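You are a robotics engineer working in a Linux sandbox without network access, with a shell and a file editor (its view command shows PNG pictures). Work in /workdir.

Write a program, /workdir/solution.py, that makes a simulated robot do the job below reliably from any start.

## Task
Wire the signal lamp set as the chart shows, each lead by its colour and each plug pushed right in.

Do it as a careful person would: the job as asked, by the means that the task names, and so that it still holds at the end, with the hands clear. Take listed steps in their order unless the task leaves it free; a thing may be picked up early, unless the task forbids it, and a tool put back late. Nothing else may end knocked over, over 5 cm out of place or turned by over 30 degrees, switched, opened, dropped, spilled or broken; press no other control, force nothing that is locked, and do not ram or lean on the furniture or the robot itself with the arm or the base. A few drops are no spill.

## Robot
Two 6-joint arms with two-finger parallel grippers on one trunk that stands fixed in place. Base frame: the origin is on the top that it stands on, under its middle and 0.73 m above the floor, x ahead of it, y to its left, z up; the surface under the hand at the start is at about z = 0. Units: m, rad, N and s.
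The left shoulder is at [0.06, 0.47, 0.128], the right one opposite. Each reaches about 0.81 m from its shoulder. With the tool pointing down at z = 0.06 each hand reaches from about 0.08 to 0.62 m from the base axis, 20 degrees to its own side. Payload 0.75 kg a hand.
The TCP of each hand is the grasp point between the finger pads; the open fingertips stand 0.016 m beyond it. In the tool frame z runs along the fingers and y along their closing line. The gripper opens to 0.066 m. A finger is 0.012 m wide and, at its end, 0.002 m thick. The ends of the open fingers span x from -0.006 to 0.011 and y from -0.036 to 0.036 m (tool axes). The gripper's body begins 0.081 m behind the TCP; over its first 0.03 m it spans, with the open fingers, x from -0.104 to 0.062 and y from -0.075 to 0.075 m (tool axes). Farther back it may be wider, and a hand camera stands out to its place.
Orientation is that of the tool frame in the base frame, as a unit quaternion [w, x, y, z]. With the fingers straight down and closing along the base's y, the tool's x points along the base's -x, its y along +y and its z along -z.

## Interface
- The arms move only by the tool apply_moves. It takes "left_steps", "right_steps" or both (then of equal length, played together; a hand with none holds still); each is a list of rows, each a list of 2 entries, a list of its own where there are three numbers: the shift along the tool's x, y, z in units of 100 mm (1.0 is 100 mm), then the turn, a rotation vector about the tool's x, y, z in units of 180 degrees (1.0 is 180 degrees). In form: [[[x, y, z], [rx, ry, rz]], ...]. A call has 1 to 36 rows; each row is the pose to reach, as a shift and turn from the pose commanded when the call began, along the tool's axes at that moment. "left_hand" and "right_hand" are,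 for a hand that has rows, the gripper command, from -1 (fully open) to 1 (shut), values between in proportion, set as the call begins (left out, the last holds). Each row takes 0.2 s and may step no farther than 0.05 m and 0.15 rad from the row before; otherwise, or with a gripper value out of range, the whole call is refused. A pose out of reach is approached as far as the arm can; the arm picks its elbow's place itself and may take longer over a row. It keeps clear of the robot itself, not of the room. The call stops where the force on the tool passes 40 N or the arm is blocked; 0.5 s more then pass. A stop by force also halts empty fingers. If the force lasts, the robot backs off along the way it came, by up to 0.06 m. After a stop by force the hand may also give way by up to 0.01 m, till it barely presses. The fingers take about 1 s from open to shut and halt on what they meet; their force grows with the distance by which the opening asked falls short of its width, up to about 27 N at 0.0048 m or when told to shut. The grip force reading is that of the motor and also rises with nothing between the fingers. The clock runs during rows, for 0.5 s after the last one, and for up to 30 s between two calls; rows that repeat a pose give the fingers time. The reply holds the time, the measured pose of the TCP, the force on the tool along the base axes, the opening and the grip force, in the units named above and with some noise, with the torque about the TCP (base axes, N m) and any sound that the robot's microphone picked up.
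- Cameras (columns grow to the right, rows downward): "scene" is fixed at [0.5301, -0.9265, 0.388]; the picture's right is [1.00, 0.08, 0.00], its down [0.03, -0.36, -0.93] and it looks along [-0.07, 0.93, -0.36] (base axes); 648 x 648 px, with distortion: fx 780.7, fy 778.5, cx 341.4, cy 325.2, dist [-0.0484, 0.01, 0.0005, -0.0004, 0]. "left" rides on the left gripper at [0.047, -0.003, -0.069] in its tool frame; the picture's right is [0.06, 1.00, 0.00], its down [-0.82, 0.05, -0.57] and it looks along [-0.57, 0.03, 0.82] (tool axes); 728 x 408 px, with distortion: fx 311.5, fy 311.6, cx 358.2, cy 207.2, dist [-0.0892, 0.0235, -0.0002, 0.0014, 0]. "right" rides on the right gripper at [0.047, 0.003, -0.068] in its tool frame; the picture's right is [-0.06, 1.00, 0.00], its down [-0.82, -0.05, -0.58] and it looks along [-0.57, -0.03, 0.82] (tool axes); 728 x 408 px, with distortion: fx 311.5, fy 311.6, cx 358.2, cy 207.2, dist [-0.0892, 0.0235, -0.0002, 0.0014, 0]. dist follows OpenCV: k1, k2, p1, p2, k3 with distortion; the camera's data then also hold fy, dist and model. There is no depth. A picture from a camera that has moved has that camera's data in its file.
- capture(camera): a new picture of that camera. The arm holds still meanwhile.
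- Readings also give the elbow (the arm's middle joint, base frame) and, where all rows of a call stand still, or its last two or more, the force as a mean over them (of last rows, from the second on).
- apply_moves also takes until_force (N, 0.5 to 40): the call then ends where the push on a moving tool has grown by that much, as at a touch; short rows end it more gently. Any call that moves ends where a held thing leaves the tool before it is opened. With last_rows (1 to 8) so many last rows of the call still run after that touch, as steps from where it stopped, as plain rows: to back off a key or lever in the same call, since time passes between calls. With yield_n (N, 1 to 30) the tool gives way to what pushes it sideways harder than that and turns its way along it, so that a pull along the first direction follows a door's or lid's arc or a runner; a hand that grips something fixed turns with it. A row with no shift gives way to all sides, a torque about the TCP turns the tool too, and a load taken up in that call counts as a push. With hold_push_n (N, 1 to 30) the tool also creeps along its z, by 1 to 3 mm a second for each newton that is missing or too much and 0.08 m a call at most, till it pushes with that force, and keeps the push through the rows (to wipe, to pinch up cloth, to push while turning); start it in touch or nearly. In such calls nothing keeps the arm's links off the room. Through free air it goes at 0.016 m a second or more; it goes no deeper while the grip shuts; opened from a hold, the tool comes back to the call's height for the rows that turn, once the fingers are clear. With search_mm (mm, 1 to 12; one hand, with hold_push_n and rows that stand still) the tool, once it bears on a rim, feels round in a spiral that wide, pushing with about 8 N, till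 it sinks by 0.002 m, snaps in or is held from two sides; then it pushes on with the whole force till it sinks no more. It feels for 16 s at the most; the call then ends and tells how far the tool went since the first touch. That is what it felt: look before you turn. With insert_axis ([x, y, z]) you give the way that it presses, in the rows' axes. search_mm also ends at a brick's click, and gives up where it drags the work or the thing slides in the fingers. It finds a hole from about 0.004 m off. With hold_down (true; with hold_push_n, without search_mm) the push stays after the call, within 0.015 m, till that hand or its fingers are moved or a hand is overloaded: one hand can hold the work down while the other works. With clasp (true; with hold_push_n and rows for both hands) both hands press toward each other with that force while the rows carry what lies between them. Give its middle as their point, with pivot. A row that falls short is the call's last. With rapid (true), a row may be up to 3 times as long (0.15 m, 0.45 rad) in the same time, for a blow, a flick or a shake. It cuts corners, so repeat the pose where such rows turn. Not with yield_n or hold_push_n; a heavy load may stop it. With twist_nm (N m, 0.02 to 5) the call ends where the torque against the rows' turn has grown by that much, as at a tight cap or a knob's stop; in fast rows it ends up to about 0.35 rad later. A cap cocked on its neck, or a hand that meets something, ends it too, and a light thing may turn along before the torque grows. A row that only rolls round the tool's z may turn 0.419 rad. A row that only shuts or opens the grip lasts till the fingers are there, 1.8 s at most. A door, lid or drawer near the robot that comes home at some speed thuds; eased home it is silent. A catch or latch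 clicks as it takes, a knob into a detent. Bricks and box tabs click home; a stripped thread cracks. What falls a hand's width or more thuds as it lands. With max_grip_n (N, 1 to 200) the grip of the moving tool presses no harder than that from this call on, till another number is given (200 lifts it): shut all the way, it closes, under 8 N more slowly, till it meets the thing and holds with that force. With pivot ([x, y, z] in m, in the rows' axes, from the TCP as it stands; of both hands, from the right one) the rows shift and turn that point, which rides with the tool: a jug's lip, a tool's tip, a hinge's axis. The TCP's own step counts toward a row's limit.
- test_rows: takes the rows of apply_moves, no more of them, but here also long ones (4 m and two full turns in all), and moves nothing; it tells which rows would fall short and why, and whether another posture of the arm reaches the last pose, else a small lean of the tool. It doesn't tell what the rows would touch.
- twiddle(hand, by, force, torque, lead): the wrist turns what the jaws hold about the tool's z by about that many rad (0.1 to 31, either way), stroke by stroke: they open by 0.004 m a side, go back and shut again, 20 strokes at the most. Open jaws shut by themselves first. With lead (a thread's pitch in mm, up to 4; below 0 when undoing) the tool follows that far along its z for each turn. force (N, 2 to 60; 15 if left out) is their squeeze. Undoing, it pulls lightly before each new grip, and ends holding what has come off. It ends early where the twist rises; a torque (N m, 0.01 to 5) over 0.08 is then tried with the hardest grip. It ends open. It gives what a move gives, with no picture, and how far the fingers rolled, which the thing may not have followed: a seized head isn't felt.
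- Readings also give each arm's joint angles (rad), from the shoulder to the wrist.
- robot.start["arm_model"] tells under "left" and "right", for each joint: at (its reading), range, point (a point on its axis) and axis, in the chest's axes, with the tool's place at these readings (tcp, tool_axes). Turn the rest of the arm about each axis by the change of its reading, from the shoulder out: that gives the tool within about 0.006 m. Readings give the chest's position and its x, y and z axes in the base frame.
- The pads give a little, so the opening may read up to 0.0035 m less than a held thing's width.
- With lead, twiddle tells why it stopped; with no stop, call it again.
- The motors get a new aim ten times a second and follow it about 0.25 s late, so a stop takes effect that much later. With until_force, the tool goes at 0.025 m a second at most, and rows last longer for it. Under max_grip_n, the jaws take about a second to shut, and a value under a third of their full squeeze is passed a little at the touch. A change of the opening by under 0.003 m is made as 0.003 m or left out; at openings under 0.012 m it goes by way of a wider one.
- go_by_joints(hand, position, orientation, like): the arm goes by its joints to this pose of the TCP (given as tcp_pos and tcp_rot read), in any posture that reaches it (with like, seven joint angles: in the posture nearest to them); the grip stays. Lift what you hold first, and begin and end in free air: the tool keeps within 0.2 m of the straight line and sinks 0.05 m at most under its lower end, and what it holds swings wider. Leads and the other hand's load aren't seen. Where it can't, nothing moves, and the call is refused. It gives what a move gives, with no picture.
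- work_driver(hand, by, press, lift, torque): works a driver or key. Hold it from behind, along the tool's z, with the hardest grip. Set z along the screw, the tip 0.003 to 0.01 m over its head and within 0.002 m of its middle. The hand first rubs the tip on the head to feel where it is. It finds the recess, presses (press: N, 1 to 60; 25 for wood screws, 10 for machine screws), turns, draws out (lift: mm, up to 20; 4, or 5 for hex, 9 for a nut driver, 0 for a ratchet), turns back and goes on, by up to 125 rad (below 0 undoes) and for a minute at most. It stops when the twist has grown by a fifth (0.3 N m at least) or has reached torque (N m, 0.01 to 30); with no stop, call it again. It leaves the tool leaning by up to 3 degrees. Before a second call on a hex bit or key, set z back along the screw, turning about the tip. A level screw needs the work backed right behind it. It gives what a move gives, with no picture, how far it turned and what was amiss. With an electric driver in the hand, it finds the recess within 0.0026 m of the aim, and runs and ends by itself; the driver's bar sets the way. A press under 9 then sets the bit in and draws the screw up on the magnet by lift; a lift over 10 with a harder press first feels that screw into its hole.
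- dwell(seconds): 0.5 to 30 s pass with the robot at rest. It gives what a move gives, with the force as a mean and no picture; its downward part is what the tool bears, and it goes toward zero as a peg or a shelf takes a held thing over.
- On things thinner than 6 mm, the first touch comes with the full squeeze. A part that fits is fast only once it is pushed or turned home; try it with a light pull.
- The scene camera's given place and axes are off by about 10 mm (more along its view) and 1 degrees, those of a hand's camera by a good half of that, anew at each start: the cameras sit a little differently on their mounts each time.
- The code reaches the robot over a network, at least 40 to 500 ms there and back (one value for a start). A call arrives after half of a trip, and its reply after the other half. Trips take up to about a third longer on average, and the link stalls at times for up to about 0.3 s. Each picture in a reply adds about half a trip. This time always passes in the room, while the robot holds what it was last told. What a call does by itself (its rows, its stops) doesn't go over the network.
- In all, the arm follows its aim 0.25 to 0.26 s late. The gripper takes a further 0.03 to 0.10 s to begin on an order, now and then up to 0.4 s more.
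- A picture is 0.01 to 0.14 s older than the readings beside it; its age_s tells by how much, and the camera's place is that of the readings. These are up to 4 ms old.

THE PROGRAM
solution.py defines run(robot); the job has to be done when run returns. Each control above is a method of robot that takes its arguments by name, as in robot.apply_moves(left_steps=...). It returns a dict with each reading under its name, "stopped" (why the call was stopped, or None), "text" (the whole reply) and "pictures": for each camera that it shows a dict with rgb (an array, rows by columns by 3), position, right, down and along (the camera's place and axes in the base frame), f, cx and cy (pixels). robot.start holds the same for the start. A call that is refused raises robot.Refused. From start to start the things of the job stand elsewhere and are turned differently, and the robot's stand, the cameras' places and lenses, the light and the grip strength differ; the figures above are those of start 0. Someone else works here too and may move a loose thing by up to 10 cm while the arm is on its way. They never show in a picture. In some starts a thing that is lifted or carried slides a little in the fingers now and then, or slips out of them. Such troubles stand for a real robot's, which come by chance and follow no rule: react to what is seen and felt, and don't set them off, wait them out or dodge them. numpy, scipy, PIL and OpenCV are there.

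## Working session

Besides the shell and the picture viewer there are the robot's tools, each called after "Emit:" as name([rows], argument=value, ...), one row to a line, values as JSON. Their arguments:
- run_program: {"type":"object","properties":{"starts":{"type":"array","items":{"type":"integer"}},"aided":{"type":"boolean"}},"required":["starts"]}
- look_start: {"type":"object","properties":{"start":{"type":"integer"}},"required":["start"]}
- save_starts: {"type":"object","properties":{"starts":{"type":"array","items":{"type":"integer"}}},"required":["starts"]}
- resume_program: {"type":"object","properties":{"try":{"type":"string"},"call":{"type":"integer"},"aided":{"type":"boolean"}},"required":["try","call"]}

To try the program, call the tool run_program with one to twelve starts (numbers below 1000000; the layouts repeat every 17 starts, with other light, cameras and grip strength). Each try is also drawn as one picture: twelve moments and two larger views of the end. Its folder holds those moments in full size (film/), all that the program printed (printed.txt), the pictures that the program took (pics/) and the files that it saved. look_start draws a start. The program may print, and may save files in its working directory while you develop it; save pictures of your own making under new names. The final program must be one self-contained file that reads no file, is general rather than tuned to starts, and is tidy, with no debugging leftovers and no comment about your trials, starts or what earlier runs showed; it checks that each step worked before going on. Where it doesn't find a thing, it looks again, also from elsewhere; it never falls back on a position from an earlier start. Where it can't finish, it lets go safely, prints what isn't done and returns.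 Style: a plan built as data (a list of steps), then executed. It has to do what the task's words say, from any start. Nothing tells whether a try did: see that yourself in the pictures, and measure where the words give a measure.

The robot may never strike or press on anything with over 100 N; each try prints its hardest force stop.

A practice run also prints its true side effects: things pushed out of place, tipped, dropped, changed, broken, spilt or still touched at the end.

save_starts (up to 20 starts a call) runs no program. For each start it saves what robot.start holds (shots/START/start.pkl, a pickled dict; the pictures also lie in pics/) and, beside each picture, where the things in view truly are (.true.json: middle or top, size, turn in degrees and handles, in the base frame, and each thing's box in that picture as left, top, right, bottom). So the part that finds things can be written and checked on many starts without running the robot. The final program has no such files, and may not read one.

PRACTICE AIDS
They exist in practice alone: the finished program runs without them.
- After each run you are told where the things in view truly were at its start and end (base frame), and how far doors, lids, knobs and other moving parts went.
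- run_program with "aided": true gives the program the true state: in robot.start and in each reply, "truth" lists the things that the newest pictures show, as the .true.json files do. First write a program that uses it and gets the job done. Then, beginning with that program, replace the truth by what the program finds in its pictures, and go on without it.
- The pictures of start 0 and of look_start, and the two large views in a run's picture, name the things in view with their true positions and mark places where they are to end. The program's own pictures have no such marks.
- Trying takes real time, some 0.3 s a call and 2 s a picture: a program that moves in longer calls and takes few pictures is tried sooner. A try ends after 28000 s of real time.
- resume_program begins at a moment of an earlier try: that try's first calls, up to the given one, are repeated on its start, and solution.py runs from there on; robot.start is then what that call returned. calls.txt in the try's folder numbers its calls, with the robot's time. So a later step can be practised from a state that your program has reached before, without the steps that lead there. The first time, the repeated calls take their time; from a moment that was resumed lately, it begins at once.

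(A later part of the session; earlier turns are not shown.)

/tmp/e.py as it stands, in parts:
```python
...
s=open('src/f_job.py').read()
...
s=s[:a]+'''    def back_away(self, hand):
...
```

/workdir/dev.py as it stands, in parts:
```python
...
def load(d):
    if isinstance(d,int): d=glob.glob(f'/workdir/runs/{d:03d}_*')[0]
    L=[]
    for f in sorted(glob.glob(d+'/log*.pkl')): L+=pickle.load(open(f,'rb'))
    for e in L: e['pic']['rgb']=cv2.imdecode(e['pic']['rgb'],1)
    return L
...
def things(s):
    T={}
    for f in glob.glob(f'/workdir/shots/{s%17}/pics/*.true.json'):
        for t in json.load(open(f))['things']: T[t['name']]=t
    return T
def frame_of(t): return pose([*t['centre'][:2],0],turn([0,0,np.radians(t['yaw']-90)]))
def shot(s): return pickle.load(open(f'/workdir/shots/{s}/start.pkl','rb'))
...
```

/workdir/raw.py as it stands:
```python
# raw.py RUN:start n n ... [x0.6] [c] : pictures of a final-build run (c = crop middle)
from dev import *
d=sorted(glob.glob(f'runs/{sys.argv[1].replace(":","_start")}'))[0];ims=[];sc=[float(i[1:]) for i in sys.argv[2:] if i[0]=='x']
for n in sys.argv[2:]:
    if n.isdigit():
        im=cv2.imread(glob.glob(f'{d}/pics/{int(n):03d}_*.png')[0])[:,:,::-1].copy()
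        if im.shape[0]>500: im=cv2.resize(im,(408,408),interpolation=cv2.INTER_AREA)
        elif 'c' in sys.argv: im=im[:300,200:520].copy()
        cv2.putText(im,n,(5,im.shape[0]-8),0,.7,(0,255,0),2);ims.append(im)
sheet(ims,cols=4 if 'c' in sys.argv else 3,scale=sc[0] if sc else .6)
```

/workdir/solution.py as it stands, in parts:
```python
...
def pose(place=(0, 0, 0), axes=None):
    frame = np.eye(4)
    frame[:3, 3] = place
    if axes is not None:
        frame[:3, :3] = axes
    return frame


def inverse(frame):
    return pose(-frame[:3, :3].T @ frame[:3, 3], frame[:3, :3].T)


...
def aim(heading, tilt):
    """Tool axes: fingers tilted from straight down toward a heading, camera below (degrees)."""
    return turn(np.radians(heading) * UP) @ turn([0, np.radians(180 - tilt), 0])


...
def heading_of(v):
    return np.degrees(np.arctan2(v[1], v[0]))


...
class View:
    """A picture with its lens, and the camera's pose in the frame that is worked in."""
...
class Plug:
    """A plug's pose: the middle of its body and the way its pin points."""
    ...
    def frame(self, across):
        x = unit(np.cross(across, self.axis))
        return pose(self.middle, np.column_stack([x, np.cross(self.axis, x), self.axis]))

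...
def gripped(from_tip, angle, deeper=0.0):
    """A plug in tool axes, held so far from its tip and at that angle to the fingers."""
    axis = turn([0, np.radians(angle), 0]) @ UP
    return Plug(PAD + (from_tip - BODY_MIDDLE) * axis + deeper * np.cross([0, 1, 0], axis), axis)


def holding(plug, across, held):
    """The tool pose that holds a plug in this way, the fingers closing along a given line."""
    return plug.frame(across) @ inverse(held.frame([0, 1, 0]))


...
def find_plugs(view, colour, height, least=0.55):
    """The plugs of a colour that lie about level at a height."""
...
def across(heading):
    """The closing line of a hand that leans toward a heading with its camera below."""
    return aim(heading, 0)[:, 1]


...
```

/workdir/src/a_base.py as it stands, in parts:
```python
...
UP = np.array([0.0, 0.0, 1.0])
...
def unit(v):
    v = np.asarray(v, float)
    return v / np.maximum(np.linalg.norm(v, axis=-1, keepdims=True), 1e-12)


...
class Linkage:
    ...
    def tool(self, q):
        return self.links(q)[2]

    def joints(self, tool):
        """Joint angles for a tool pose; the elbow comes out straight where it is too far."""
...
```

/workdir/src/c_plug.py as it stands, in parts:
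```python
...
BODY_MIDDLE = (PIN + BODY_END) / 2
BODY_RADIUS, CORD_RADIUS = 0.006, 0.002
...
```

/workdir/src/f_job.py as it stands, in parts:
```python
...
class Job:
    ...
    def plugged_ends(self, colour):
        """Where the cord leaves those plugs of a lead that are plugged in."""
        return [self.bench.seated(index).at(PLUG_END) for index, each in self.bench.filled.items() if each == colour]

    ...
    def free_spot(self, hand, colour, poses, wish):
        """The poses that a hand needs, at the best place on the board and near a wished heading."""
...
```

View /workdir/v/a.png

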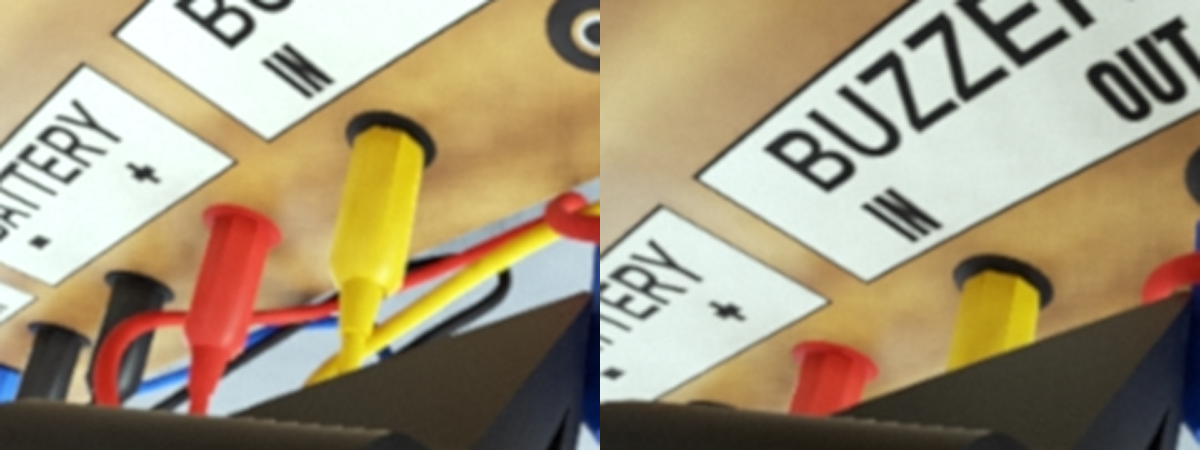

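Emit:
run_program(starts=[40003,81008,122013,203019,284024,365029,446034,527041,608046,689051,770056,851061])

```text
start 40003: the program ran to its end; ended at 1030 s after 478 calls; force stops 0; side effects: none; picture: runs/064_start40003/film.png
truly, at the start (base frame, m): red lead middle [0.437, -0.153, 0.012]; red plug middle [0.554, -0.168, 0.015], turned 97.0 degrees; red plug middle [0.547, -0.113, 0.015], turned 96.0 degrees; yellow lead middle [0.384, 0.485, 0.012]; yellow plug middle [0.501, 0.47, 0.015], turned 97.0 degrees; yellow plug middle [0.495, 0.526, 0.015], turned 96.0 degrees; blue lead middle [0.473, -0.26, 0.012]; blue plug middle [0.591, -0.275, 0.015], turned 97.0 degrees; blue plug middle [0.585, -0.219, 0.015], turned 96.0 degrees; black lead middle [0.371, 0.373, 0.012]; black plug middle [0.489, 0.358, 0.015], turned 97.0 degrees; black plug middle [0.482, 0.413, 0.015], turned 96.0 degrees; signal lamp set middle [0.398, 0.109, 0.049], turned 96.0 degrees; wiring chart middle [0.156, 0.149, 0.133], turned 92.0 degrees; signal project board middle [0.482, 0.119, 0.005], turned 96.0 degrees
truly, at the end (base frame, m): red lead middle [0.465, 0.142, 0.053]; red plug middle [0.433, 0.237, 0.049], turned -27.0 degrees; red plug middle [0.45, 0.09, 0.049], turned 41.0 degrees; yellow lead middle [0.471, 0.203, 0.061]; yellow plug middle [0.444, 0.14, 0.049], turned -131.0 degrees; yellow plug middle [0.427, 0.285, 0.049], turned -8.0 degrees; blue lead middle [0.463, 0.076, 0.071]; blue plug middle [0.439, 0.187, 0.049], turned -100.0 degrees; blue plug middle [0.467, -0.055, 0.049], turned -27.0 degrees; black lead middle [0.467, 0.07, 0.074]; black plug middle [0.455, 0.042, 0.049], turned 170.0 degrees; black plug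 middle [0.461, -0.007, 0.049], turned -179.0 degrees; signal lamp set middle [0.397, 0.109, 0.049], turned 97.0 degrees; signal project board middle [0.482, 0.119, 0.005], turned 96.0 degrees; wiring chart middle [0.156, 0.149, 0.133], turned 92.0 degrees
All plugs are in and have snapped home.

start 81008: the program ran to its end; ended at 1050 s after 483 calls; force stops 0; side effects: none; picture: runs/064_start81008/film.png
truly, at the start (base frame, m): red lead middle [0.482, -0.221, 0.012]; red plug middle [0.6, -0.233, 0.015], turned 98.0 degrees; red plug middle [0.592, -0.177, 0.015], turned 98.0 degrees; yellow lead middle [0.411, 0.415, 0.012]; yellow plug middle [0.529, 0.404, 0.015], turned 98.0 degrees; yellow plug middle [0.521, 0.459, 0.015], turned 98.0 degrees; blue lead middle [0.522, -0.327, 0.012]; blue plug middle [0.64, -0.338, 0.015], turned 98.0 degrees; blue plug middle [0.632, -0.283, 0.015], turned 98.0 degrees; black lead middle [0.402, 0.303, 0.012]; black plug middle [0.52, 0.291, 0.015], turned 98.0 degrees; black plug middle [0.512, 0.346, 0.015], turned 98.0 degrees; signal lamp set middle [0.436, 0.04, 0.049], turned 98.0 degrees; wiring chart middle [0.17, 0.117, 0.133], turned 91.0 degrees; signal project board middle [0.52, 0.052, 0.005], turned 98.0 degrees
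truly, at the end (base frame, m): red lead middle [0.503, 0.073, 0.052]; red plug middle [0.468, 0.168, 0.049], turned 25.0 degrees; red plug middle [0.489, 0.022, 0.049], turned -10.0 degrees; yellow lead middle [0.508, 0.136, 0.061]; yellow plug middle [0.482, 0.071, 0.049], turned -135.0 degrees; yellow plug middle [0.461, 0.216, 0.049], turned -4.0 degrees; blue lead middle [0.501, 0.012, 0.068]; blue plug middle [0.475, 0.119, 0.049], turned -97.0 degrees; blue plug middle [0.509, -0.123, 0.049], turned -24.0 degrees; black lead middle [0.441, -0.049, 0.125]; black plug middle [0.495, -0.026, 0.049], turned 168.0 degrees; black plug middle [0.502, -0.075, 0.049], turned 170.0 degrees; wiring chart middle [0.17, 0.117, 0.133], turned 91.0 degrees; signal lamp set middle [0.436, 0.04, 0.049], turned 98.0 degrees; signal project board middle [0.52, 0.052, 0.005], turned 98.0 degrees
All plugs are in and have snapped home.

start 122013: the program ran to its end; ended at 1009 s after 439 calls; force stops 0; side effects: none; picture: runs/064_start122013/film.png
truly, at the start (base frame, m): red lead middle [0.428, -0.241, 0.012]; red plug middle [0.543, -0.269, 0.015], turned 90.0 degrees; red plug middle [0.543, -0.213, 0.015], turned 90.0 degrees; yellow lead middle [0.446, 0.399, 0.012]; yellow plug middle [0.561, 0.371, 0.015], turned 90.0 degrees; yellow plug middle [0.561, 0.427, 0.015], turned 90.0 degrees; blue lead middle [0.453, -0.351, 0.012]; blue plug middle [0.568, -0.379, 0.015], turned 90.0 degrees; blue plug middle [0.568, -0.323, 0.015], turned 90.0 degrees; black lead middle [0.422, 0.289, 0.012]; black plug middle [0.536, 0.261, 0.015], turned 90.0 degrees; black plug middle [0.536, 0.317, 0.015], turned 90.0 degrees; signal lamp set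 middle [0.419, 0.024, 0.049], turned 90.0 degrees; wiring chart middle [0.161, 0.072, 0.133], turned 88.0 degrees; signal project board middle [0.504, 0.024, 0.005], turned 90.0 degrees
truly, at the end (base frame, m): red lead middle [0.491, 0.102, 0.052]; red plug middle [0.468, 0.147, 0.049], turned -124.0 degrees; red plug middle [0.468, -0.001, 0.049], turned -20.0 degrees; yellow lead middle [0.487, 0.118, 0.06]; yellow plug middle [0.468, 0.049, 0.049], turned -138.0 degrees; yellow plug middle [0.467, 0.196, 0.049], turned -81.0 degrees; blue lead middle [0.472, -0.018, 0.078]; blue plug middle [0.468, 0.098, 0.049], turned -107.0 degrees; blue plug middle [0.469, -0.147, 0.049], turned -27.0 degrees; black lead middle [0.412, -0.057, 0.125]; black plug middle [0.468, -0.049, 0.049], turned 165.0 degrees; black plug middle [0.469, -0.099, 0.049], turned 173.0 degrees; signal lamp set middle [0.418, 0.024, 0.049], turned 90.0 degrees; wiring chart middle [0.161, 0.072, 0.133], turned 88.0 degrees
All plugs are in and have snapped home.

start 203019: the program ran to its end; ended at 938 s after 525 calls; force stops 0; side effects: none; picture: runs/064_start203019/film.png
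truly, at the start (base frame, m): red lead middle [0.506, -0.294, 0.012]; red plug middle [0.624, -0.304, 0.015], turned 99.0 degrees; red plug middle [0.615, -0.249, 0.015], turned 98.0 degrees; yellow lead middle [0.431, 0.342, 0.012]; yellow plug middle [0.549, 0.332, 0.015], turned 99.0 degrees; yellow plug middle [0.54, 0.387, 0.015], turned 98.0 degrees; blue lead middle [0.547, -0.399, 0.012]; blue plug middle [0.665, -0.409, 0.015], turned 99.0 degrees; blue plug middle [0.656, -0.354, 0.015], turned 98.0 degrees; black lead middle [0.422, 0.23, 0.012]; black plug middle [0.54, 0.219, 0.015], turned 99.0 degrees; black plug middle [0.532, 0.274, 0.015], turned 98.0 degrees; wiring chart middle [0.211, -0.088, 0.133], turned 89.0 degrees; signal lamp set middle [0.458, -0.033, 0.049], turned 99.0 degrees; signal project board middle [0.542, -0.02, 0.005], turned 99.0 degrees
truly, at the end (base frame, m): red lead middle [0.523, 0.006, 0.051]; red plug middle [0.489, 0.096, 0.049], turned -122.0 degrees; red plug middle [0.511, -0.05, 0.049], turned -12.0 degrees; yellow lead middle [0.521, 0.06, 0.06]; yellow plug middle [0.504, -0.001, 0.049], turned -111.0 degrees; yellow plug middle [0.482, 0.144, 0.049], turned -32.0 degrees; blue lead middle [0.522, -0.061, 0.069]; blue plug middle [0.497, 0.047, 0.049], turned -97.0 degrees; blue plug middle [0.533, -0.195, 0.049], turned -21.0 degrees; black lead middle [0.475, -0.143, 0.133]; black plug middle [0.518, -0.098, 0.049], turned 158.0 degrees; black plug middle [0.526, -0.147, 0.049], turned 118.0 degrees; wiring chart middle [0.211, -0.088, 0.133], turned 89.0 degrees; signal lamp set middle [0.458, -0.033, 0.049], turned 99.0 degrees
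All plugs are in and have snapped home.

start 284024: the program ran to its end; ended at 1309 s after 703 calls; force stops 0; side effects: none; picture: runs/064_start284024/film.png
truly, at the start (base frame, m): red lead middle [0.506, -0.294, 0.012]; red plug middle [0.624, -0.304, 0.015], turned 99.0 degrees; red plug middle [0.615, -0.249, 0.015], turned 98.0 degrees; yellow lead middle [0.431, 0.342, 0.012]; yellow plug middle [0.549, 0.332, 0.015], turned 99.0 degrees; yellow plug middle [0.54, 0.387, 0.015], turned 98.0 degrees; blue lead middle [0.547, -0.399, 0.012]; blue plug middle [0.665, -0.409, 0.015], turned 99.0 degrees; blue plug middle [0.656, -0.354, 0.015], turned 98.0 degrees; black lead middle [0.422, 0.23, 0.012]; black plug middle [0.54, 0.219, 0.015], turned 99.0 degrees; black plug middle [0.532, 0.274, 0.015], turned 98.0 degrees; wiring chart middle [0.211, -0.088, 0.133], turned 89.0 degrees; signal lamp set middle [0.458, -0.033, 0.049], turned 99.0 degrees; signal project board middle [0.542, -0.02, 0.005], turned 99.0 degrees
truly, at the end (base frame, m): red lead middle [0.521, -0.006, 0.057]; red plug middle [0.489, 0.096, 0.049], turned 28.0 degrees; red plug middle [0.511, -0.05, 0.049], turned -7.0 degrees; yellow lead middle [0.521, 0.059, 0.06]; yellow plug middle [0.504, -0.001, 0.049], turned -108.0 degrees; yellow plug middle [0.482, 0.144, 0.049], turned -31.0 degrees; blue lead middle [0.514, -0.065, 0.081]; blue plug middle [0.496, 0.047, 0.049], turned -117.0 degrees; blue plug middle [0.533, -0.194, 0.049], turned -23.0 degrees; black lead middle [0.49, -0.158, 0.081]; black plug middle [0.518, -0.098, 0.049], turned 151.0 degrees; black plug middle [0.526, -0.147, 0.049], turned 80.0 degrees; wiring chart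 middle [0.211, -0.088, 0.133], turned 89.0 degrees; signal lamp set middle [0.458, -0.033, 0.049], turned 99.0 degrees
Trying to put a black plug into LAMP OUT: the plug sits badly in the fingers
All plugs are in and have snapped home.

start 365029: the program ran to its end; ended at 969 s after 451 calls; force stops 0; side effects: none; picture: runs/064_start365029/film.png
truly, at the start (base frame, m): red lead middle [0.506, -0.294, 0.012]; red plug middle [0.624, -0.304, 0.015], turned 99.0 degrees; red plug middle [0.615, -0.249, 0.015], turned 98.0 degrees; yellow lead middle [0.431, 0.342, 0.012]; yellow plug middle [0.549, 0.332, 0.015], turned 99.0 degrees; yellow plug middle [0.54, 0.387, 0.015], turned 98.0 degrees; blue lead middle [0.547, -0.399, 0.012]; blue plug middle [0.665, -0.409, 0.015], turned 99.0 degrees; blue plug middle [0.656, -0.354, 0.015], turned 98.0 degrees; black lead middle [0.422, 0.23, 0.012]; black plug middle [0.54, 0.219, 0.015], turned 99.0 degrees; black plug middle [0.532, 0.274, 0.015], turned 98.0 degrees; wiring chart middle [0.211, -0.088, 0.133], turned 89.0 degrees; signal lamp set middle [0.458, -0.033, 0.049], turned 99.0 degrees; signal project board middle [0.542, -0.02, 0.005], turned 99.0 degrees
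truly, at the end (base frame, m): red lead middle [0.524, -0.009, 0.053]; red plug middle [0.489, 0.096, 0.049], turned 24.0 degrees; red plug middle [0.511, -0.05, 0.049], turned 5.0 degrees; yellow lead middle [0.522, 0.06, 0.061]; yellow plug middle [0.504, -0.001, 0.049], turned -118.0 degrees; yellow plug middle [0.482, 0.144, 0.049], turned -31.0 degrees; blue lead middle [0.514, -0.072, 0.07]; blue plug middle [0.496, 0.047, 0.049], turned -51.0 degrees; blue plug middle [0.533, -0.195, 0.049], turned -21.0 degrees; black lead middle [0.473, -0.131, 0.136]; black plug middle [0.518, -0.098, 0.049], turned 172.0 degrees; black plug middle [0.526, -0.147, 0.049], turned 118.0 degrees; wiring chart middle [0.211, -0.088, 0.133], turned 89.0 degrees; signal lamp set middle [0.458, -0.033, 0.049], turned 99.0 degrees
All plugs are in and have snapped home.

start 446034: the program ran to its end; ended at 878 s after 455 calls; force stops 0; side effects: none; picture: runs/064_start446034/film.png
truly, at the start (base frame, m): red lead middle [0.506, -0.294, 0.012]; red plug middle [0.624, -0.304, 0.015], turned 99.0 degrees; red plug middle [0.615, -0.249, 0.015], turned 98.0 degrees; yellow lead middle [0.431, 0.342, 0.012]; yellow plug middle [0.549, 0.332, 0.015], turned 99.0 degrees; yellow plug middle [0.54, 0.387, 0.015], turned 98.0 degrees; blue lead middle [0.547, -0.399, 0.012]; blue plug middle [0.665, -0.409, 0.015], turned 99.0 degrees; blue plug middle [0.656, -0.354, 0.015], turned 98.0 degrees; black lead middle [0.422, 0.23, 0.012]; black plug middle [0.54, 0.219, 0.015], turned 99.0 degrees; black plug middle [0.532, 0.274, 0.015], turned 98.0 degrees; wiring chart middle [0.211, -0.088, 0.133], turned 89.0 degrees; signal lamp set middle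 [0.458, -0.033, 0.049], turned 99.0 degrees; signal project board middle [0.542, -0.02, 0.005], turned 99.0 degrees
truly, at the end (base frame, m): red lead middle [0.524, 0.005, 0.051]; red plug middle [0.489, 0.096, 0.049], turned -126.0 degrees; red plug middle [0.511, -0.05, 0.049], turned -17.0 degrees; yellow lead middle [0.521, 0.06, 0.06]; yellow plug middle [0.504, -0.001, 0.049], turned -113.0 degrees; yellow plug middle [0.482, 0.144, 0.049], turned -33.0 degrees; blue lead middle [0.515, -0.073, 0.073]; blue plug middle [0.497, 0.047, 0.049], turned -52.0 degrees; blue plug middle [0.533, -0.195, 0.049], turned -20.0 degrees; black lead middle [0.461, -0.135, 0.115]; black plug middle [0.518, -0.098, 0.049], turned 173.0 degrees; black plug middle [0.526, -0.147, 0.049], turned 164.0 degrees; wiring chart middle [0.211, -0.088, 0.133], turned 89.0 degrees; signal lamp set middle [0.458, -0.033, 0.049], turned 99.0 degrees
All plugs are in and have snapped home.

start 527041: the program ran to its end; ended at 884 s after 439 calls; force stops 0; side effects: none; picture: runs/064_start527041/film.png
truly, at the start (base frame, m): red lead middle [0.477, -0.214, 0.012]; red plug middle [0.595, -0.222, 0.015], turned 100.0 degrees; red plug middle [0.585, -0.167, 0.015], turned 100.0 degrees; yellow lead middle [0.388, 0.42, 0.012]; yellow plug middle [0.506, 0.412, 0.015], turned 100.0 degrees; yellow plug middle [0.497, 0.467, 0.015], turned 100.0 degrees; blue lead middle [0.52, -0.318, 0.012]; blue plug middle [0.638, -0.326, 0.015], turned 100.0 degrees; blue plug middle [0.628, -0.271, 0.015], turned 100.0 degrees; black lead middle [0.382, 0.307, 0.012]; black plug middle [0.5, 0.299, 0.015], turned 100.0 degrees; black plug middle [0.491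, 0.354, 0.015], turned 100.0 degrees; signal lamp set middle [0.423, 0.046, 0.049], turned 100.0 degrees; wiring chart middle [0.164, 0.09, 0.133], turned 102.0 degrees; signal project board middle [0.507, 0.06, 0.005], turned 100.0 degrees
truly, at the end (base frame, m): red lead middle [0.485, 0.071, 0.055]; red plug middle [0.451, 0.175, 0.049], turned 22.0 degrees; red plug middle [0.476, 0.029, 0.049], turned -12.0 degrees; yellow lead middle [0.487, 0.139, 0.06]; yellow plug middle [0.468, 0.078, 0.049], turned -130.0 degrees; yellow plug middle [0.443, 0.222, 0.049], turned -27.0 degrees; blue lead middle [0.462, 0.003, 0.08]; blue plug middle [0.46, 0.125, 0.049], turned -55.0 degrees; blue plug middle [0.5, -0.115, 0.049], turned -26.0 degrees; black lead middle [0.43, -0.039, 0.124]; black plug middle [0.484, -0.019, 0.049], turned 173.0 degrees; black plug middle [0.492, -0.068, 0.049], turned 173.0 degrees; signal lamp set middle [0.422, 0.045, 0.049], turned 100.0 degrees; signal project board middle [0.507, 0.06, 0.005], turned 100.0 degrees; wiring chart middle [0.164, 0.09, 0.133], turned 102.0 degrees
Trying to put a blue plug into BUZZER OUT: the set is out of sight
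All plugs are in and have snapped home.

start 608046: the program ran to its end; ended at 1005 s after 453 calls; force stops 0; side effects: none; picture: runs/064_start608046/film.png
truly, at the start (base frame, m): red lead middle [0.477, -0.214, 0.012]; red plug middle [0.595, -0.222, 0.015], turned 100.0 degrees; red plug middle [0.585, -0.167, 0.015], turned 100.0 degrees; yellow lead middle [0.388, 0.42, 0.012]; yellow plug middle [0.506, 0.412, 0.015], turned 100.0 degrees; yellow plug middle [0.497, 0.467, 0.015], turned 100.0 degrees; blue lead middle [0.52, -0.318, 0.012]; blue plug middle [0.638, -0.326, 0.015], turned 100.0 degrees; blue plug middle [0.628, -0.271, 0.015], turned 100.0 degrees; black lead middle [0.382, 0.307, 0.012]; black plug middle [0.5, 0.299, 0.015], turned 100.0 degrees; black plug middle [0.491, 0.354, 0.015], turned 100.0 degrees; wiring chart middle [0.164, 0.09, 0.133], turned 102.0 degrees; signal lamp set middle [0.423, 0.046, 0.049], turned 100.0 degrees; signal project board middle [0.507, 0.06, 0.005], turned 100.0 degrees
truly, at the end (base frame, m): red lead middle [0.425, 0.128, 0.07]; red plug middle [0.452, 0.175, 0.049], turned -118.0 degrees; red plug middle [0.477, 0.029, 0.049], turned -25.0 degrees; yellow lead middle [0.461, 0.127, 0.081]; yellow plug middle [0.468, 0.079, 0.049], turned -131.0 degrees; yellow plug middle [0.444, 0.223, 0.049], turned -61.0 degrees; blue lead middle [0.479, 0.009, 0.075]; blue plug middle [0.46, 0.126, 0.049], turned -95.0 degrees; blue plug middle [0.501, -0.114, 0.049], turned -20.0 degrees; black lead middle [0.446, -0.005, 0.119]; black plug middle [0.485, -0.018, 0.049], turned 160.0 degrees; black plug middle [0.493, -0.067, 0.049], turned 168.0 degrees; signal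 lamp set middle [0.423, 0.046, 0.049], turned 100.0 degrees; signal project board middle [0.507, 0.06, 0.005], turned 100.0 degrees; wiring chart middle [0.164, 0.09, 0.133], turned 102.0 degrees
All plugs are in and have snapped home.

start 689051: the program ran to its end; ended at 952 s after 459 calls; force stops 0; side effects: none; picture: runs/064_start689051/film.png
truly, at the start (base frame, m): red lead middle [0.477, -0.214, 0.012]; red plug middle [0.595, -0.222, 0.015], turned 100.0 degrees; red plug middle [0.585, -0.167, 0.015], turned 100.0 degrees; yellow lead middle [0.388, 0.42, 0.012]; yellow plug middle [0.506, 0.412, 0.015], turned 100.0 degrees; yellow plug middle [0.497, 0.467, 0.015], turned 100.0 degrees; blue lead middle [0.52, -0.318, 0.012]; blue plug middle [0.638, -0.326, 0.015], turned 100.0 degrees; blue plug middle [0.628, -0.271, 0.015], turned 100.0 degrees; black lead middle [0.382, 0.307, 0.012]; black plug middle [0.5, 0.299, 0.015], turned 100.0 degrees; black plug middle [0.491, 0.354, 0.015], turned 100.0 degrees; wiring chart middle [0.164, 0.09, 0.133], turned 102.0 degrees; signal lamp set middle [0.423, 0.046, 0.049], turned 100.0 degrees; signal project board middle [0.507, 0.06, 0.005], turned 100.0 degrees
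truly, at the end (base frame, m): red lead middle [0.487, 0.081, 0.053]; red plug middle [0.451, 0.176, 0.049], turned 34.0 degrees; red plug middle [0.476, 0.03, 0.049], turned -10.0 degrees; yellow lead middle [0.488, 0.14, 0.061]; yellow plug middle [0.468, 0.079, 0.049], turned -131.0 degrees; yellow plug middle [0.443, 0.223, 0.049], turned -23.0 degrees; blue lead middle [0.473, 0.013, 0.075]; blue plug middle [0.459, 0.126, 0.049], turned -100.0 degrees; blue plug middle [0.501, -0.114, 0.049], turned -22.0 degrees; black lead middle [0.429, -0.041, 0.122]; black plug middle [0.484, -0.018, 0.049], turned 162.0 degrees; black plug middle [0.493, -0.067, 0.049], turned 169.0 degrees; signal lamp set middle [0.423, 0.046, 0.049], turned 100.0 degrees; signal project board middle [0.507, 0.06, 0.005], turned 100.0 degrees; wiring chart middle [0.164, 0.09, 0.133], turned 102.0 degrees
All plugs are in and have snapped home.

start 770056: the program ran to its end; ended at 857 s after 445 calls; force stops 0; side effects: none; picture: runs/064_start770056/film.png
truly, at the start (base frame, m): red lead middle [0.477, -0.214, 0.012]; red plug middle [0.595, -0.222, 0.015], turned 100.0 degrees; red plug middle [0.585, -0.167, 0.015], turned 100.0 degrees; yellow lead middle [0.388, 0.42, 0.012]; yellow plug middle [0.506, 0.412, 0.015], turned 100.0 degrees; yellow plug middle [0.497, 0.467, 0.015], turned 100.0 degrees; blue lead middle [0.52, -0.318, 0.012]; blue plug middle [0.638, -0.326, 0.015], turned 100.0 degrees; blue plug middle [0.628, -0.271, 0.015], turned 100.0 degrees; black lead middle [0.382, 0.307, 0.012]; black plug middle [0.5, 0.299, 0.015], turned 100.0 degrees; black plug middle [0.491, 0.354, 0.015], turned 100.0 degrees; wiring chart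 middle [0.164, 0.09, 0.133], turned 102.0 degrees; signal lamp set middle [0.423, 0.046, 0.049], turned 100.0 degrees; signal project board middle [0.507, 0.06, 0.005], turned 100.0 degrees
truly, at the end (base frame, m): red lead middle [0.488, 0.071, 0.053]; red plug middle [0.452, 0.175, 0.049], turned 28.0 degrees; red plug middle [0.477, 0.029, 0.049], turned -8.0 degrees; yellow lead middle [0.488, 0.14, 0.06]; yellow plug middle [0.468, 0.079, 0.049], turned -130.0 degrees; yellow plug middle [0.443, 0.223, 0.049], turned -26.0 degrees; blue lead middle [0.486, 0.012, 0.066]; blue plug middle [0.46, 0.126, 0.049], turned -99.0 degrees; blue plug middle [0.501, -0.115, 0.049], turned -21.0 degrees; black lead middle [0.474, 0.018, 0.099]; black plug middle [0.485, -0.018, 0.049], turned 158.0 degrees; black plug middle [0.493, -0.067, 0.049], turned 170.0 degrees; signal lamp set middle [0.423, 0.046, 0.049], turned 100.0 degrees; signal project board middle [0.507, 0.06, 0.005], turned 100.0 degrees; wiring chart middle [0.164, 0.09, 0.133], turned 102.0 degrees
All plugs are in and have snapped home.

start 851061: the program ran to its end; ended at 884 s after 451 calls; force stops 0; side effects: none; picture: runs/064_start851061/film.png
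truly, at the start (base frame, m): red lead middle [0.477, -0.214, 0.012]; red plug middle [0.595, -0.222, 0.015], turned 100.0 degrees; red plug middle [0.585, -0.167, 0.015], turned 100.0 degrees; yellow lead middle [0.388, 0.42, 0.012]; yellow plug middle [0.506, 0.412, 0.015], turned 100.0 degrees; yellow plug middle [0.497, 0.467, 0.015], turned 100.0 degrees; blue lead middle [0.52, -0.318, 0.012]; blue plug middle [0.638, -0.327, 0.015], turned 100.0 degrees; blue plug middle [0.628, -0.272, 0.015], turned 100.0 degrees; black lead middle [0.382, 0.307, 0.012]; black plug middle [0.5, 0.299, 0.015], turned 100.0 degrees; black plug middle [0.491, 0.354, 0.015], turned 100.0 degrees; wiring chart middle [0.164, 0.09, 0.133], turned 102.0 degrees; signal lamp set middle [0.423, 0.046, 0.049], turned 100.0 degrees; signal project board middle [0.507, 0.06, 0.005], turned 100.0 degrees
truly, at the end (base frame, m): red lead middle [0.489, 0.076, 0.051]; red plug middle [0.451, 0.176, 0.049], turned 24.0 degrees; red plug middle [0.477, 0.029, 0.049], turned -10.0 degrees; yellow lead middle [0.488, 0.14, 0.061]; yellow plug middle [0.468, 0.079, 0.049], turned -129.0 degrees; yellow plug middle [0.443, 0.223, 0.049], turned -25.0 degrees; blue lead middle [0.483, 0.003, 0.07]; blue plug middle [0.46, 0.126, 0.049], turned -61.0 degrees; blue plug middle [0.501, -0.114, 0.049], turned -21.0 degrees; black lead middle [0.432, -0.052, 0.125]; black plug middle [0.485, -0.018, 0.049], turned 173.0 degrees; black plug middle [0.493, -0.067, 0.049], turned 172.0 degrees; signal lamp set middle [0.423, 0.046, 0.049], turned 100.0 degrees; signal project board middle [0.507, 0.06, 0.005], turned 100.0 degrees; wiring chart middle [0.164, 0.09, 0.133], turned 102.0 degrees
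All plugs are in and have snapped home.
```

```bash
cd /workdir; ls runs/064_start284024/pics | grep png | tr '\n' ' ' | sed 's/\.png//g'; echo; echo; ls runs/064_start527041/pics | grep png | tail -40 | tr '\n' ' ' | sed 's/\.png//g'
```

```text
000_left 000_right 000_scene 001_left 002_right 007_left 010_left 012_left 016_right 019_right 021_right 026_left 029_scene 031_right 036_right 045_right 053_right 058_right 061_scene 065_right 067_right 071_right 073_right 081_right 100_scene 102_right 105_right 113_right 115_right 118_left 126_left 127_scene 130_left 132_left 139_left 149_scene 151_left 155_left 162_left 165_left 167_right 175_right 176_scene 179_right 181_right 190_right 193_right 200_right 210_scene 212_left 214_left 223_left 225_left 227_right 239_right 245_scene 247_right 249_right 251_right 264_scene 267_left 270_right 273_right 281_right 288_scene 290_right 292_right 300_right 306_scene 308_right 310_right 312_right 319_right 325_scene 327_right 329_right 336_right 342_scene 344_right 346_right 353_right 358_scene 360_right 362_right 370_right 379_scene 382_left 385_right 387_right 394_right 400_scene 402_right 404_right 411_right 419_right 423_right 425_scene 428_right 430_right 438_right 442_right 450_right 453_right 461_right 464_right 470_right 488_scene 490_left 493_scene 495_left 498_left 505_left 511_left 515_left 518_scene 521_left 523_left 529_left 545_scene 547_left 549_left 556_left 562_left 566_left 572_left 577_left 583_left 587_left 588_scene 591_left 593_left 598_left 615_scene 617_right 620_right 627_right 633_right 637_right 639_scene 642_right 644_right 652_right 655_right 662_right 665_right 673_right 676_right 683_right 693_scene 695_right 697_right 705_right 707_right 709_left 716_left 717_scene 720_left 722_left 725_left 727_left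 733_left 750_right 

313_left 320_left 324_left 325_scene 328_left 330_left 336_left 347_scene 349_right 352_right 359_right 366_right 370_right 372_scene 375_right 377_right 383_right 393_scene 395_right 397_right 404_right 406_right 408_left 417_left 418_scene 420_left 427_scene 429_left 431_left 433_left 441_left 448_left 452_left 453_scene 456_left 458_left 461_left 463_left 469_left 481_left 
```

```bash
cd /workdir && python raw.py 064:284024 270 273 281 290 292 300 308 312 319 329 336 346 353 362 370 387 394 404 411 419 423 x0.5
```

```text
(no output)
```

View /workdir/v/a.png

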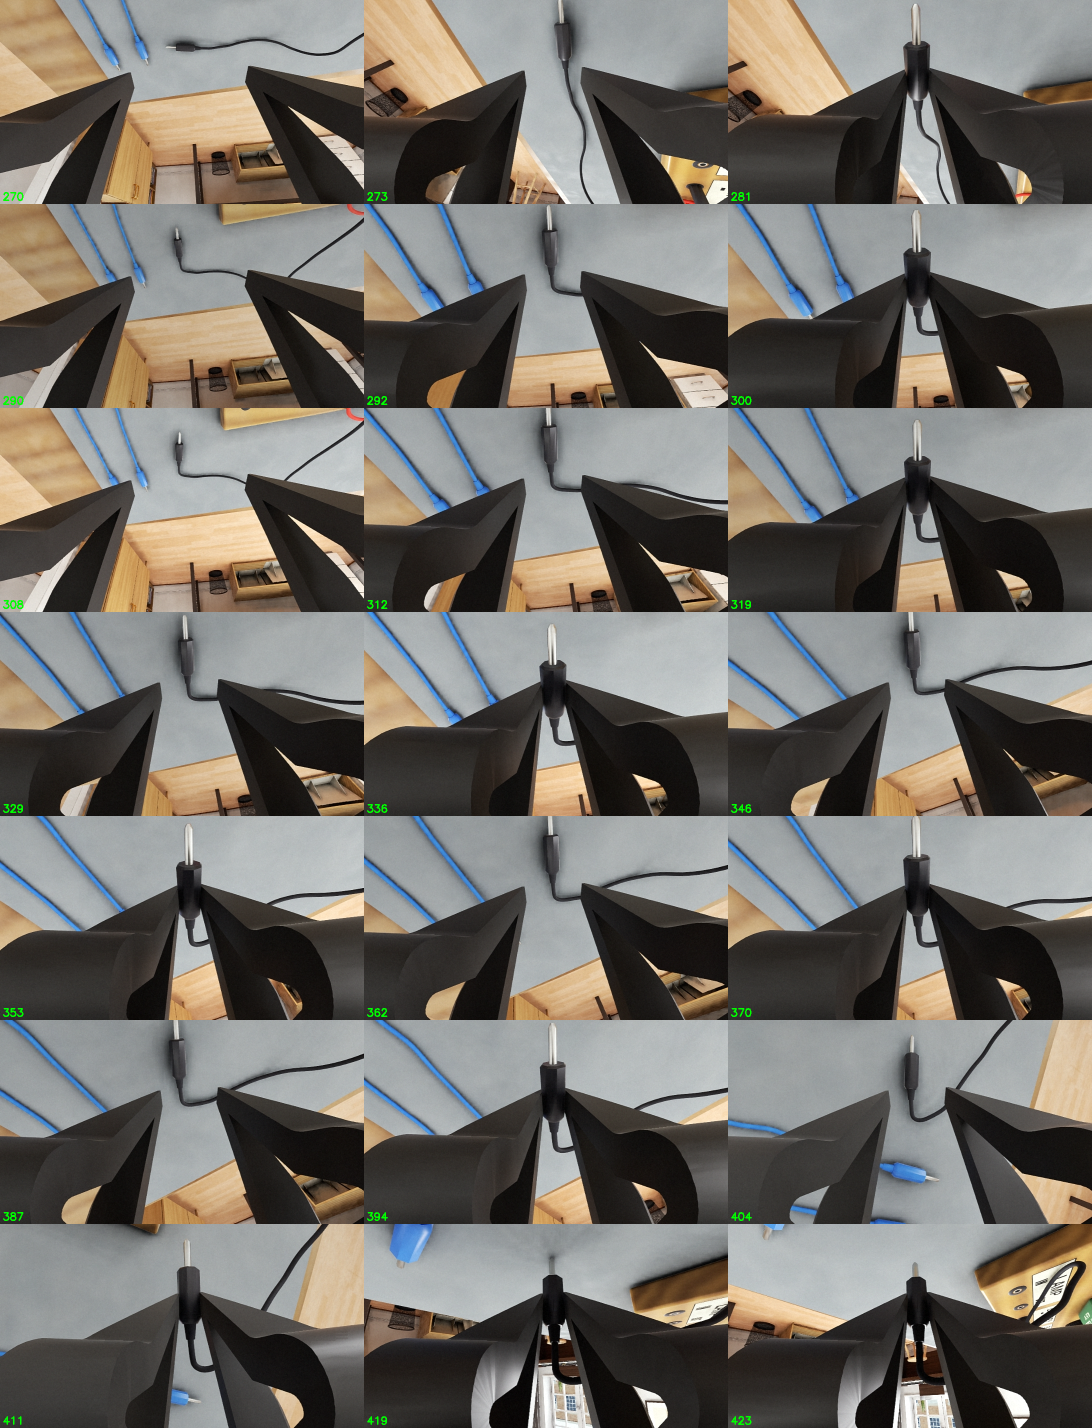

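```bash
cd /workdir && python - <<'E'
import json,glob,numpy as np,cv2
import solution as s
d='runs/064_start284024/pics'
mount=s.pose([0.047,0.003,-0.068],s.Rotation.from_matrix(np.column_stack([[-0.06,1,0],[-0.82,-0.05,-0.58],[-0.57,-0.03,0.82]])).as_matrix())
np.set_printoptions(precision=3,suppress=True)
for n in (270,273,281,290,292,300,308,312,319,329,336,346,353,362,370,387,394,402,404,411,419):
    f=glob.glob(f'{d}/{n:03d}_*.json');f=[x for x in f if 'true' not in x][0]
    j=json.load(open(f));j['rgb']=cv2.imread(f.replace('.json','.png'))[:,:,::-1]
    v=s.View(j);t=v.frame@s.inverse(mount)
    ps=s.find_plugs(v,'black',0.015) if n in (270,290,308,402) else []
    print(n,t[:3,3],'x',t[:3,0],'z',t[:3,2],[(p.middle,round(s.heading_of(p.axis)),round(p.score,2)) for p in ps])
E
sed -n '/def lay_down/,/def bring/p' runs/064_start284024/solution.py
```

```text
270 [ 0.58  -0.286  0.195] x [-0.971  0.032 -0.236] z [ 0.236 -0.    -0.972] [(array([ 0.645, -0.278,  0.016]), -103, np.float64(0.78)), (array([ 1.005, -0.267,  0.017]), -179, np.float64(0.66)), (array([1.088, 0.02 , 0.014]), -2, np.float64(0.64)), (array([ 1.167, -0.249,  0.017]), 180, np.float64(0.58))]
273 [ 0.646 -0.278  0.089] x [-0.205 -0.972 -0.111] z [ 0.283  0.049 -0.958] []
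281 [ 0.646 -0.274  0.091] x [-0.189 -0.978 -0.087] z [ 0.244  0.039 -0.969] []
290 [ 0.55  -0.277  0.203] x [-0.986  0.021 -0.168] z [ 0.169  0.02  -0.985] [(array([ 0.598, -0.275,  0.016]), -179, np.float64(0.81)), (array([1.132, 0.405, 0.017]), 19, np.float64(0.71)), (array([ 1.003, -0.263,  0.017]), -179, np.float64(0.68)), (array([1.088, 0.035, 0.015]), -4, np.float64(0.59))]
292 [ 0.609 -0.284  0.086] x [-0.998 -0.013 -0.068] z [ 0.068  0.02  -0.997] []
300 [ 0.607 -0.288  0.088] x [-0.998 -0.023 -0.05 ] z [ 0.049  0.026 -0.998] []
308 [ 0.547 -0.279  0.206] x [-0.984  0.021 -0.174] z [ 0.175  0.015 -0.985] [(array([ 0.598, -0.277,  0.015]), 174, np.float64(0.74)), (array([1.134, 0.409, 0.017]), 19, np.float64(0.73)), (array([ 1.005, -0.264,  0.016]), -180, np.float64(0.68)), (array([1.088, 0.035, 0.015]), 1, np.float64(0.63))]
312 [ 0.613 -0.287  0.087] x [-0.991  0.11  -0.081] z [ 0.083  0.01  -0.997] []
319 [ 0.606 -0.288  0.092] x [-0.995  0.101 -0.019] z [ 0.02   0.009 -1.   ] []
329 [ 0.606 -0.291  0.087] x [-0.983  0.172 -0.064] z [ 0.067  0.013 -0.998] []
336 [ 0.605 -0.294  0.09 ] x [-0.987  0.156 -0.036] z [ 0.037  0.005 -0.999] []
346 [ 0.613 -0.297  0.085] x [-0.948  0.311 -0.07 ] z [ 0.114  0.127 -0.985] []
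353 [ 0.607 -0.293  0.092] x [-0.944  0.329 -0.022] z [ 0.069  0.131 -0.989] []
362 [ 0.614 -0.303  0.084] x [-0.949  0.314  0.016] z [ 0.031  0.145 -0.989] []
370 [ 0.609 -0.3    0.092] x [-0.95   0.31   0.038] z [-0.005  0.106 -0.994] []
387 [ 0.617 -0.29   0.083] x [-0.914  0.406  0.012] z [ 0.052  0.147 -0.988] []
394 [ 0.607 -0.291  0.088] x [-0.915  0.399  0.053] z [ 0.003  0.14  -0.99 ] []
402 [ 0.557 -0.264  0.206] x [-0.984  0.015 -0.18 ] z [ 0.18   0.021 -0.983] [(array([ 0.606, -0.266,  0.015]), 115, np.float64(0.81)), (array([1.147, 0.421, 0.016]), 19, np.float64(0.73)), (array([ 1.014, -0.253,  0.015]), 180, np.float64(0.68)), (array([ 1.177, -0.235,  0.016]), -178, np.float64(0.56))]
404 [ 0.619 -0.315  0.075] x [-0.529  0.677  0.513] z [-0.063  0.571 -0.818] []
411 [ 0.614 -0.29   0.091] x [-0.506  0.685  0.525] z [-0.083  0.567 -0.82 ] []
419 [ 0.607 -0.304  0.058] x [-0.406 -0.629 -0.663] z [ 0.314  0.585 -0.748] []
    def lay_down(self, hand, colour, turned=True):
        """Lays the held plug on the board, turned to suit this hand or pointing about as it does."""
        def poses(spot, heading):
            lying = Plug(spot + (BODY_RADIUS + 0.004) * UP, aim(heading, 90)[:, 2])
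            return [holding(lying, -across(heading), gripped(BODY_MIDDLE, np.clip(hand.held.angle, 55, 110)))]

        wish = INWARD * hand.sign if turned else heading_of(np.cross(UP, hand.tool[:3, 1]))
        tool = self.free_spot(hand, colour, poses, wish)[0]
        lowest = min(carry(tool, hand.held.at(place))[2] for place in (0, PLUG_END))
        tool[2, 3] += max(BOARD_Z + 0.006 - lowest, 0)
        hand.travel(pose(0.025 * UP) @ tool)
        hand.move(tool, step=0.006, touching=True)
        self.lying[colour].append(hand.held.moved(hand.tool))
        hand.let_go(ASIDE)
        hand.move(hand.raised(hand.tool, 0.1))

    def bring(self, hand, colour, tool):
```

```bash
cd /workdir && python - <<'E'
import numpy as np
import solution as s
np.set_printoptions(precision=3,suppress=True)
for h in (-60,0,60):
    p=s.Plug([0,0,0],s.aim(h,90)[:,2]);t=s.holding(p,-s.across(h),s.gripped(s.BODY_MIDDLE,90))
    print(h,p.axis,t[:3,0],t[:3,2])
E
grep -n "def aim" -A3 solution.py; grep -n "def poses" -A3 solution.py; grep -n "for heading in" solution.py; cat dev.py | head -60; sed -n '262,300p' runs/064_start284024/calls.txt | tr '\n' ';'
```

```text
-60 [ 0.5   -0.866  0.   ] [ 0.5   -0.866  0.   ] [ 0. -0. -1.]
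0 [1. 0. 0.] [1. 0. 0.] [ 0.  0. -1.]
60 [0.5   0.866 0.   ] [0.5   0.866 0.   ] [ 0.  0. -1.]
78:def aim(heading, tilt):
79-    """Tool axes: fingers tilted from straight down toward a heading, camera below (degrees)."""
80-    return turn(np.radians(heading) * UP) @ turn([0, np.radians(180 - tilt), 0])
81-
1506:        def poses(spot, heading):
1507-            axis = aim(heading, np.clip(64 - hand.held.angle, -6, 4))[:, 2]
1508-            return [holding(Plug(spot - BODY_MIDDLE * axis, axis), across(heading), held)
1509-                    for held in (hand.held, gripped(hand.held.from_tip(PAD), UPRIGHT))]
--
1545:        def poses(spot, heading):
1546-            lying = Plug(spot + (BODY_RADIUS + 0.004) * UP, aim(heading, 90)[:, 2])
1547-            return [holding(lying, -across(heading), gripped(BODY_MIDDLE, np.clip(hand.held.angle, 55, 110)))]
1548-
1312:        for heading in np.arange(20, 96, 7.5):
1496:            for heading in span(105, 15):
import glob,pickle,sys,json
for f in sorted(glob.glob('/workdir/src/[a-w]_*.py')): exec(open(f).read())
np.set_printoptions(precision=4,suppress=True,linewidth=200)
def load(d):
    if isinstance(d,int): d=glob.glob(f'/workdir/runs/{d:03d}_*')[0]
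    L=[]
    for f in sorted(glob.glob(d+'/log*.pkl')): L+=pickle.load(open(f,'rb'))
    for e in L: e['pic']['rgb']=cv2.imdecode(e['pic']['rgb'],1)
    return L
def sheet(ims,name='v/a.png',cols=2,scale=1):
    ims=[np.ascontiguousarray(i).astype('u1') for i in ims]
    h=max(i.shape[0] for i in ims);w=max(i.shape[1] for i in ims)
    ims=[cv2.copyMakeBorder(i,0,h-i.shape[0],0,w-i.shape[1],0) for i in ims]
    while len(ims)%cols: ims.append(ims[0]*0)
    o=np.vstack([np.hstack(ims[i:i+cols]) for i in range(0,len(ims),cols)])
    if scale!=1:o=cv2.resize(o,None,fx=scale,fy=scale,interpolation=cv2.INTER_AREA if scale<1 else cv2.INTER_CUBIC)
    cv2.imwrite('/workdir/'+name,o[:,:,::-1])
def draw(im,v,plug,z=1,col=(0,255,0)):
    (p,n),seen,fits,_=plug.dbg
    for a,b,s,f in zip(p,n,seen,fits):cv2.line(im,tuple(((a+.5)*z-.5).clip(-99,9999).round().astype(int)),tuple(((a+.5)*z-.5+4*b).clip(-99,9999).round().astype(int)),col if f else (255,0,255) if s else (0,0,255))
def crop(v,plug,z=3,w=110,h=140):
    im=cv2.resize(v.rgb,None,fx=z,fy=z,interpolation=cv2.INTER_CUBIC).clip(0,255).astype('u1');draw(im,v,plug,z)
    c=v.project(plug.at(.027));return cv2.getRectSubPix(im,(int(w*z),int(h*z)),tuple(float(round(x*z)) for x in c))
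def things(s):
    T={}
    for f in glob.glob(f'/workdir/shots/{s%17}/pics/*.true.json'):
        for t in json.load(open(f))['things']: T[t['name']]=t
    return T
def frame_of(t): return pose([*t['centre'][:2],0],turn([0,0,np.radians(t['yaw']-90)]))
def shot(s): return pickle.load(open(f'/workdir/shots/{s}/start.pkl','rb'))
def dots(v,pts,im=None,col=(0,255,0)):
    im=v.rgb.clip(0,255).astype('u1') if im is None else im
    for p in v.project(pts):cv2.circle(im,tuple(p.clip(-9,999).round().astype(int)),0,col,-1)
    return im
def angle_between(a, b):
    return np.degrees(np.arccos(np.clip(unit(a) @ unit(b), -1, 1)))


def wrap(degrees):
    return (degrees + 180) % 360 - 180


262 538.7 s capture;263 545.0 s apply_moves;264 547.2 s apply_moves;265 548.4 s apply_moves;266 550.2 s apply_moves;267 550.2 s capture;268 556.4 s apply_moves;269 556.5 s capture;270 558.5 s apply_moves;271 558.6 s capture;272 562.7 s apply_moves;273 562.7 s capture;274 564.9 s apply_moves;275 566.8 s apply_moves;276 568.6 s apply_moves;277 569.7 s apply_moves;278 570.7 s apply_moves;279 572.2 s apply_moves;280 572.3 s capture;281 578.2 s apply_moves;282 580.2 s apply_moves;283 581.6 s apply_moves;284 583.6 s apply_moves;285 583.6 s capture;286 589.9 s apply_moves;287 590.0 s capture;288 594.3 s apply_moves;289 594.4 s capture;290 596.5 s apply_moves;291 598.5 s apply_moves;292 600.0 s apply_moves;293 601.2 s apply_moves;294 602.1 s apply_moves;295 603.7 s apply_moves;296 603.8 s capture;297 609.7 s apply_moves;298 611.9 s apply_moves;299 612.8 s apply_moves;300 614.6 s apply_moves;
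```

```bash
cd /workdir && cat > t_lay.py <<'E'
from dev import *
import time
class R:
    start=shot(5)
    def capture(self,camera): return self.start
j=Job(R());T=things(5);b=j.bench
b.set=frame_of(T['signal lamp set']);b.filled={3:'red',6:'red',2:'black'}
h=j.hands[1]
j.lying['blue']=[Plug([.665,-.409,.015],[1,.15,0]),Plug([.656,-.354,.015],[1,.15,0])]
for place,x,z in (([.646,-.274,.091],[-.189,-.978,-.087],[.244,.039,-.969]),([.607,-.288,.088],[-.998,-.023,-.05],[.049,.026,-.998])):
    z=unit(z);y=unit(np.cross(z,x));h.read=pose(place,np.column_stack([np.cross(y,z),y,z]));h.held=gripped(.04,88)
    def poses(spot, heading):
        lying = Plug(spot + (BODY_RADIUS + 0.004) * UP, aim(heading, 90)[:, 2])
        return [holding(lying, -across(heading), gripped(BODY_MIDDLE, np.clip(h.held.angle, 55, 110)))]
    t=time.time();tool=j.free_spot(h,'black',poses,60)[0]
    print(time.time()-t,tool[:3,3],heading_of(tool[:3,0]),np.degrees(h.linkage.joints(tool)),np.degrees(h.linkage.joints(h.read)),np.linalg.norm(j.plugged_ends('black')[0]-tool[:3,3]))
E
python t_lay.py; python raw.py 064:284024 264 288 306 325 342 358 379 400 425 x1
```

```text
0.06555962562561035 [ 0.6101 -0.2927  0.0315] 45.0 [ 17.5521  26.5521  32.9638   0.9312  81.8143 152.4337] [ 19.3094  28.2586  25.9951  -2.5692  78.1876 -58.9493] 0.2204176462218029
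0.050621747970581055 [ 0.6101 -0.2927  0.0315] 45.0 [ 17.5521  26.5521  32.9638   0.9312  81.8143 152.4337] [18.2204 29.746  28.2582  0.5376 88.3523 16.8635] 0.2204176462218029
```

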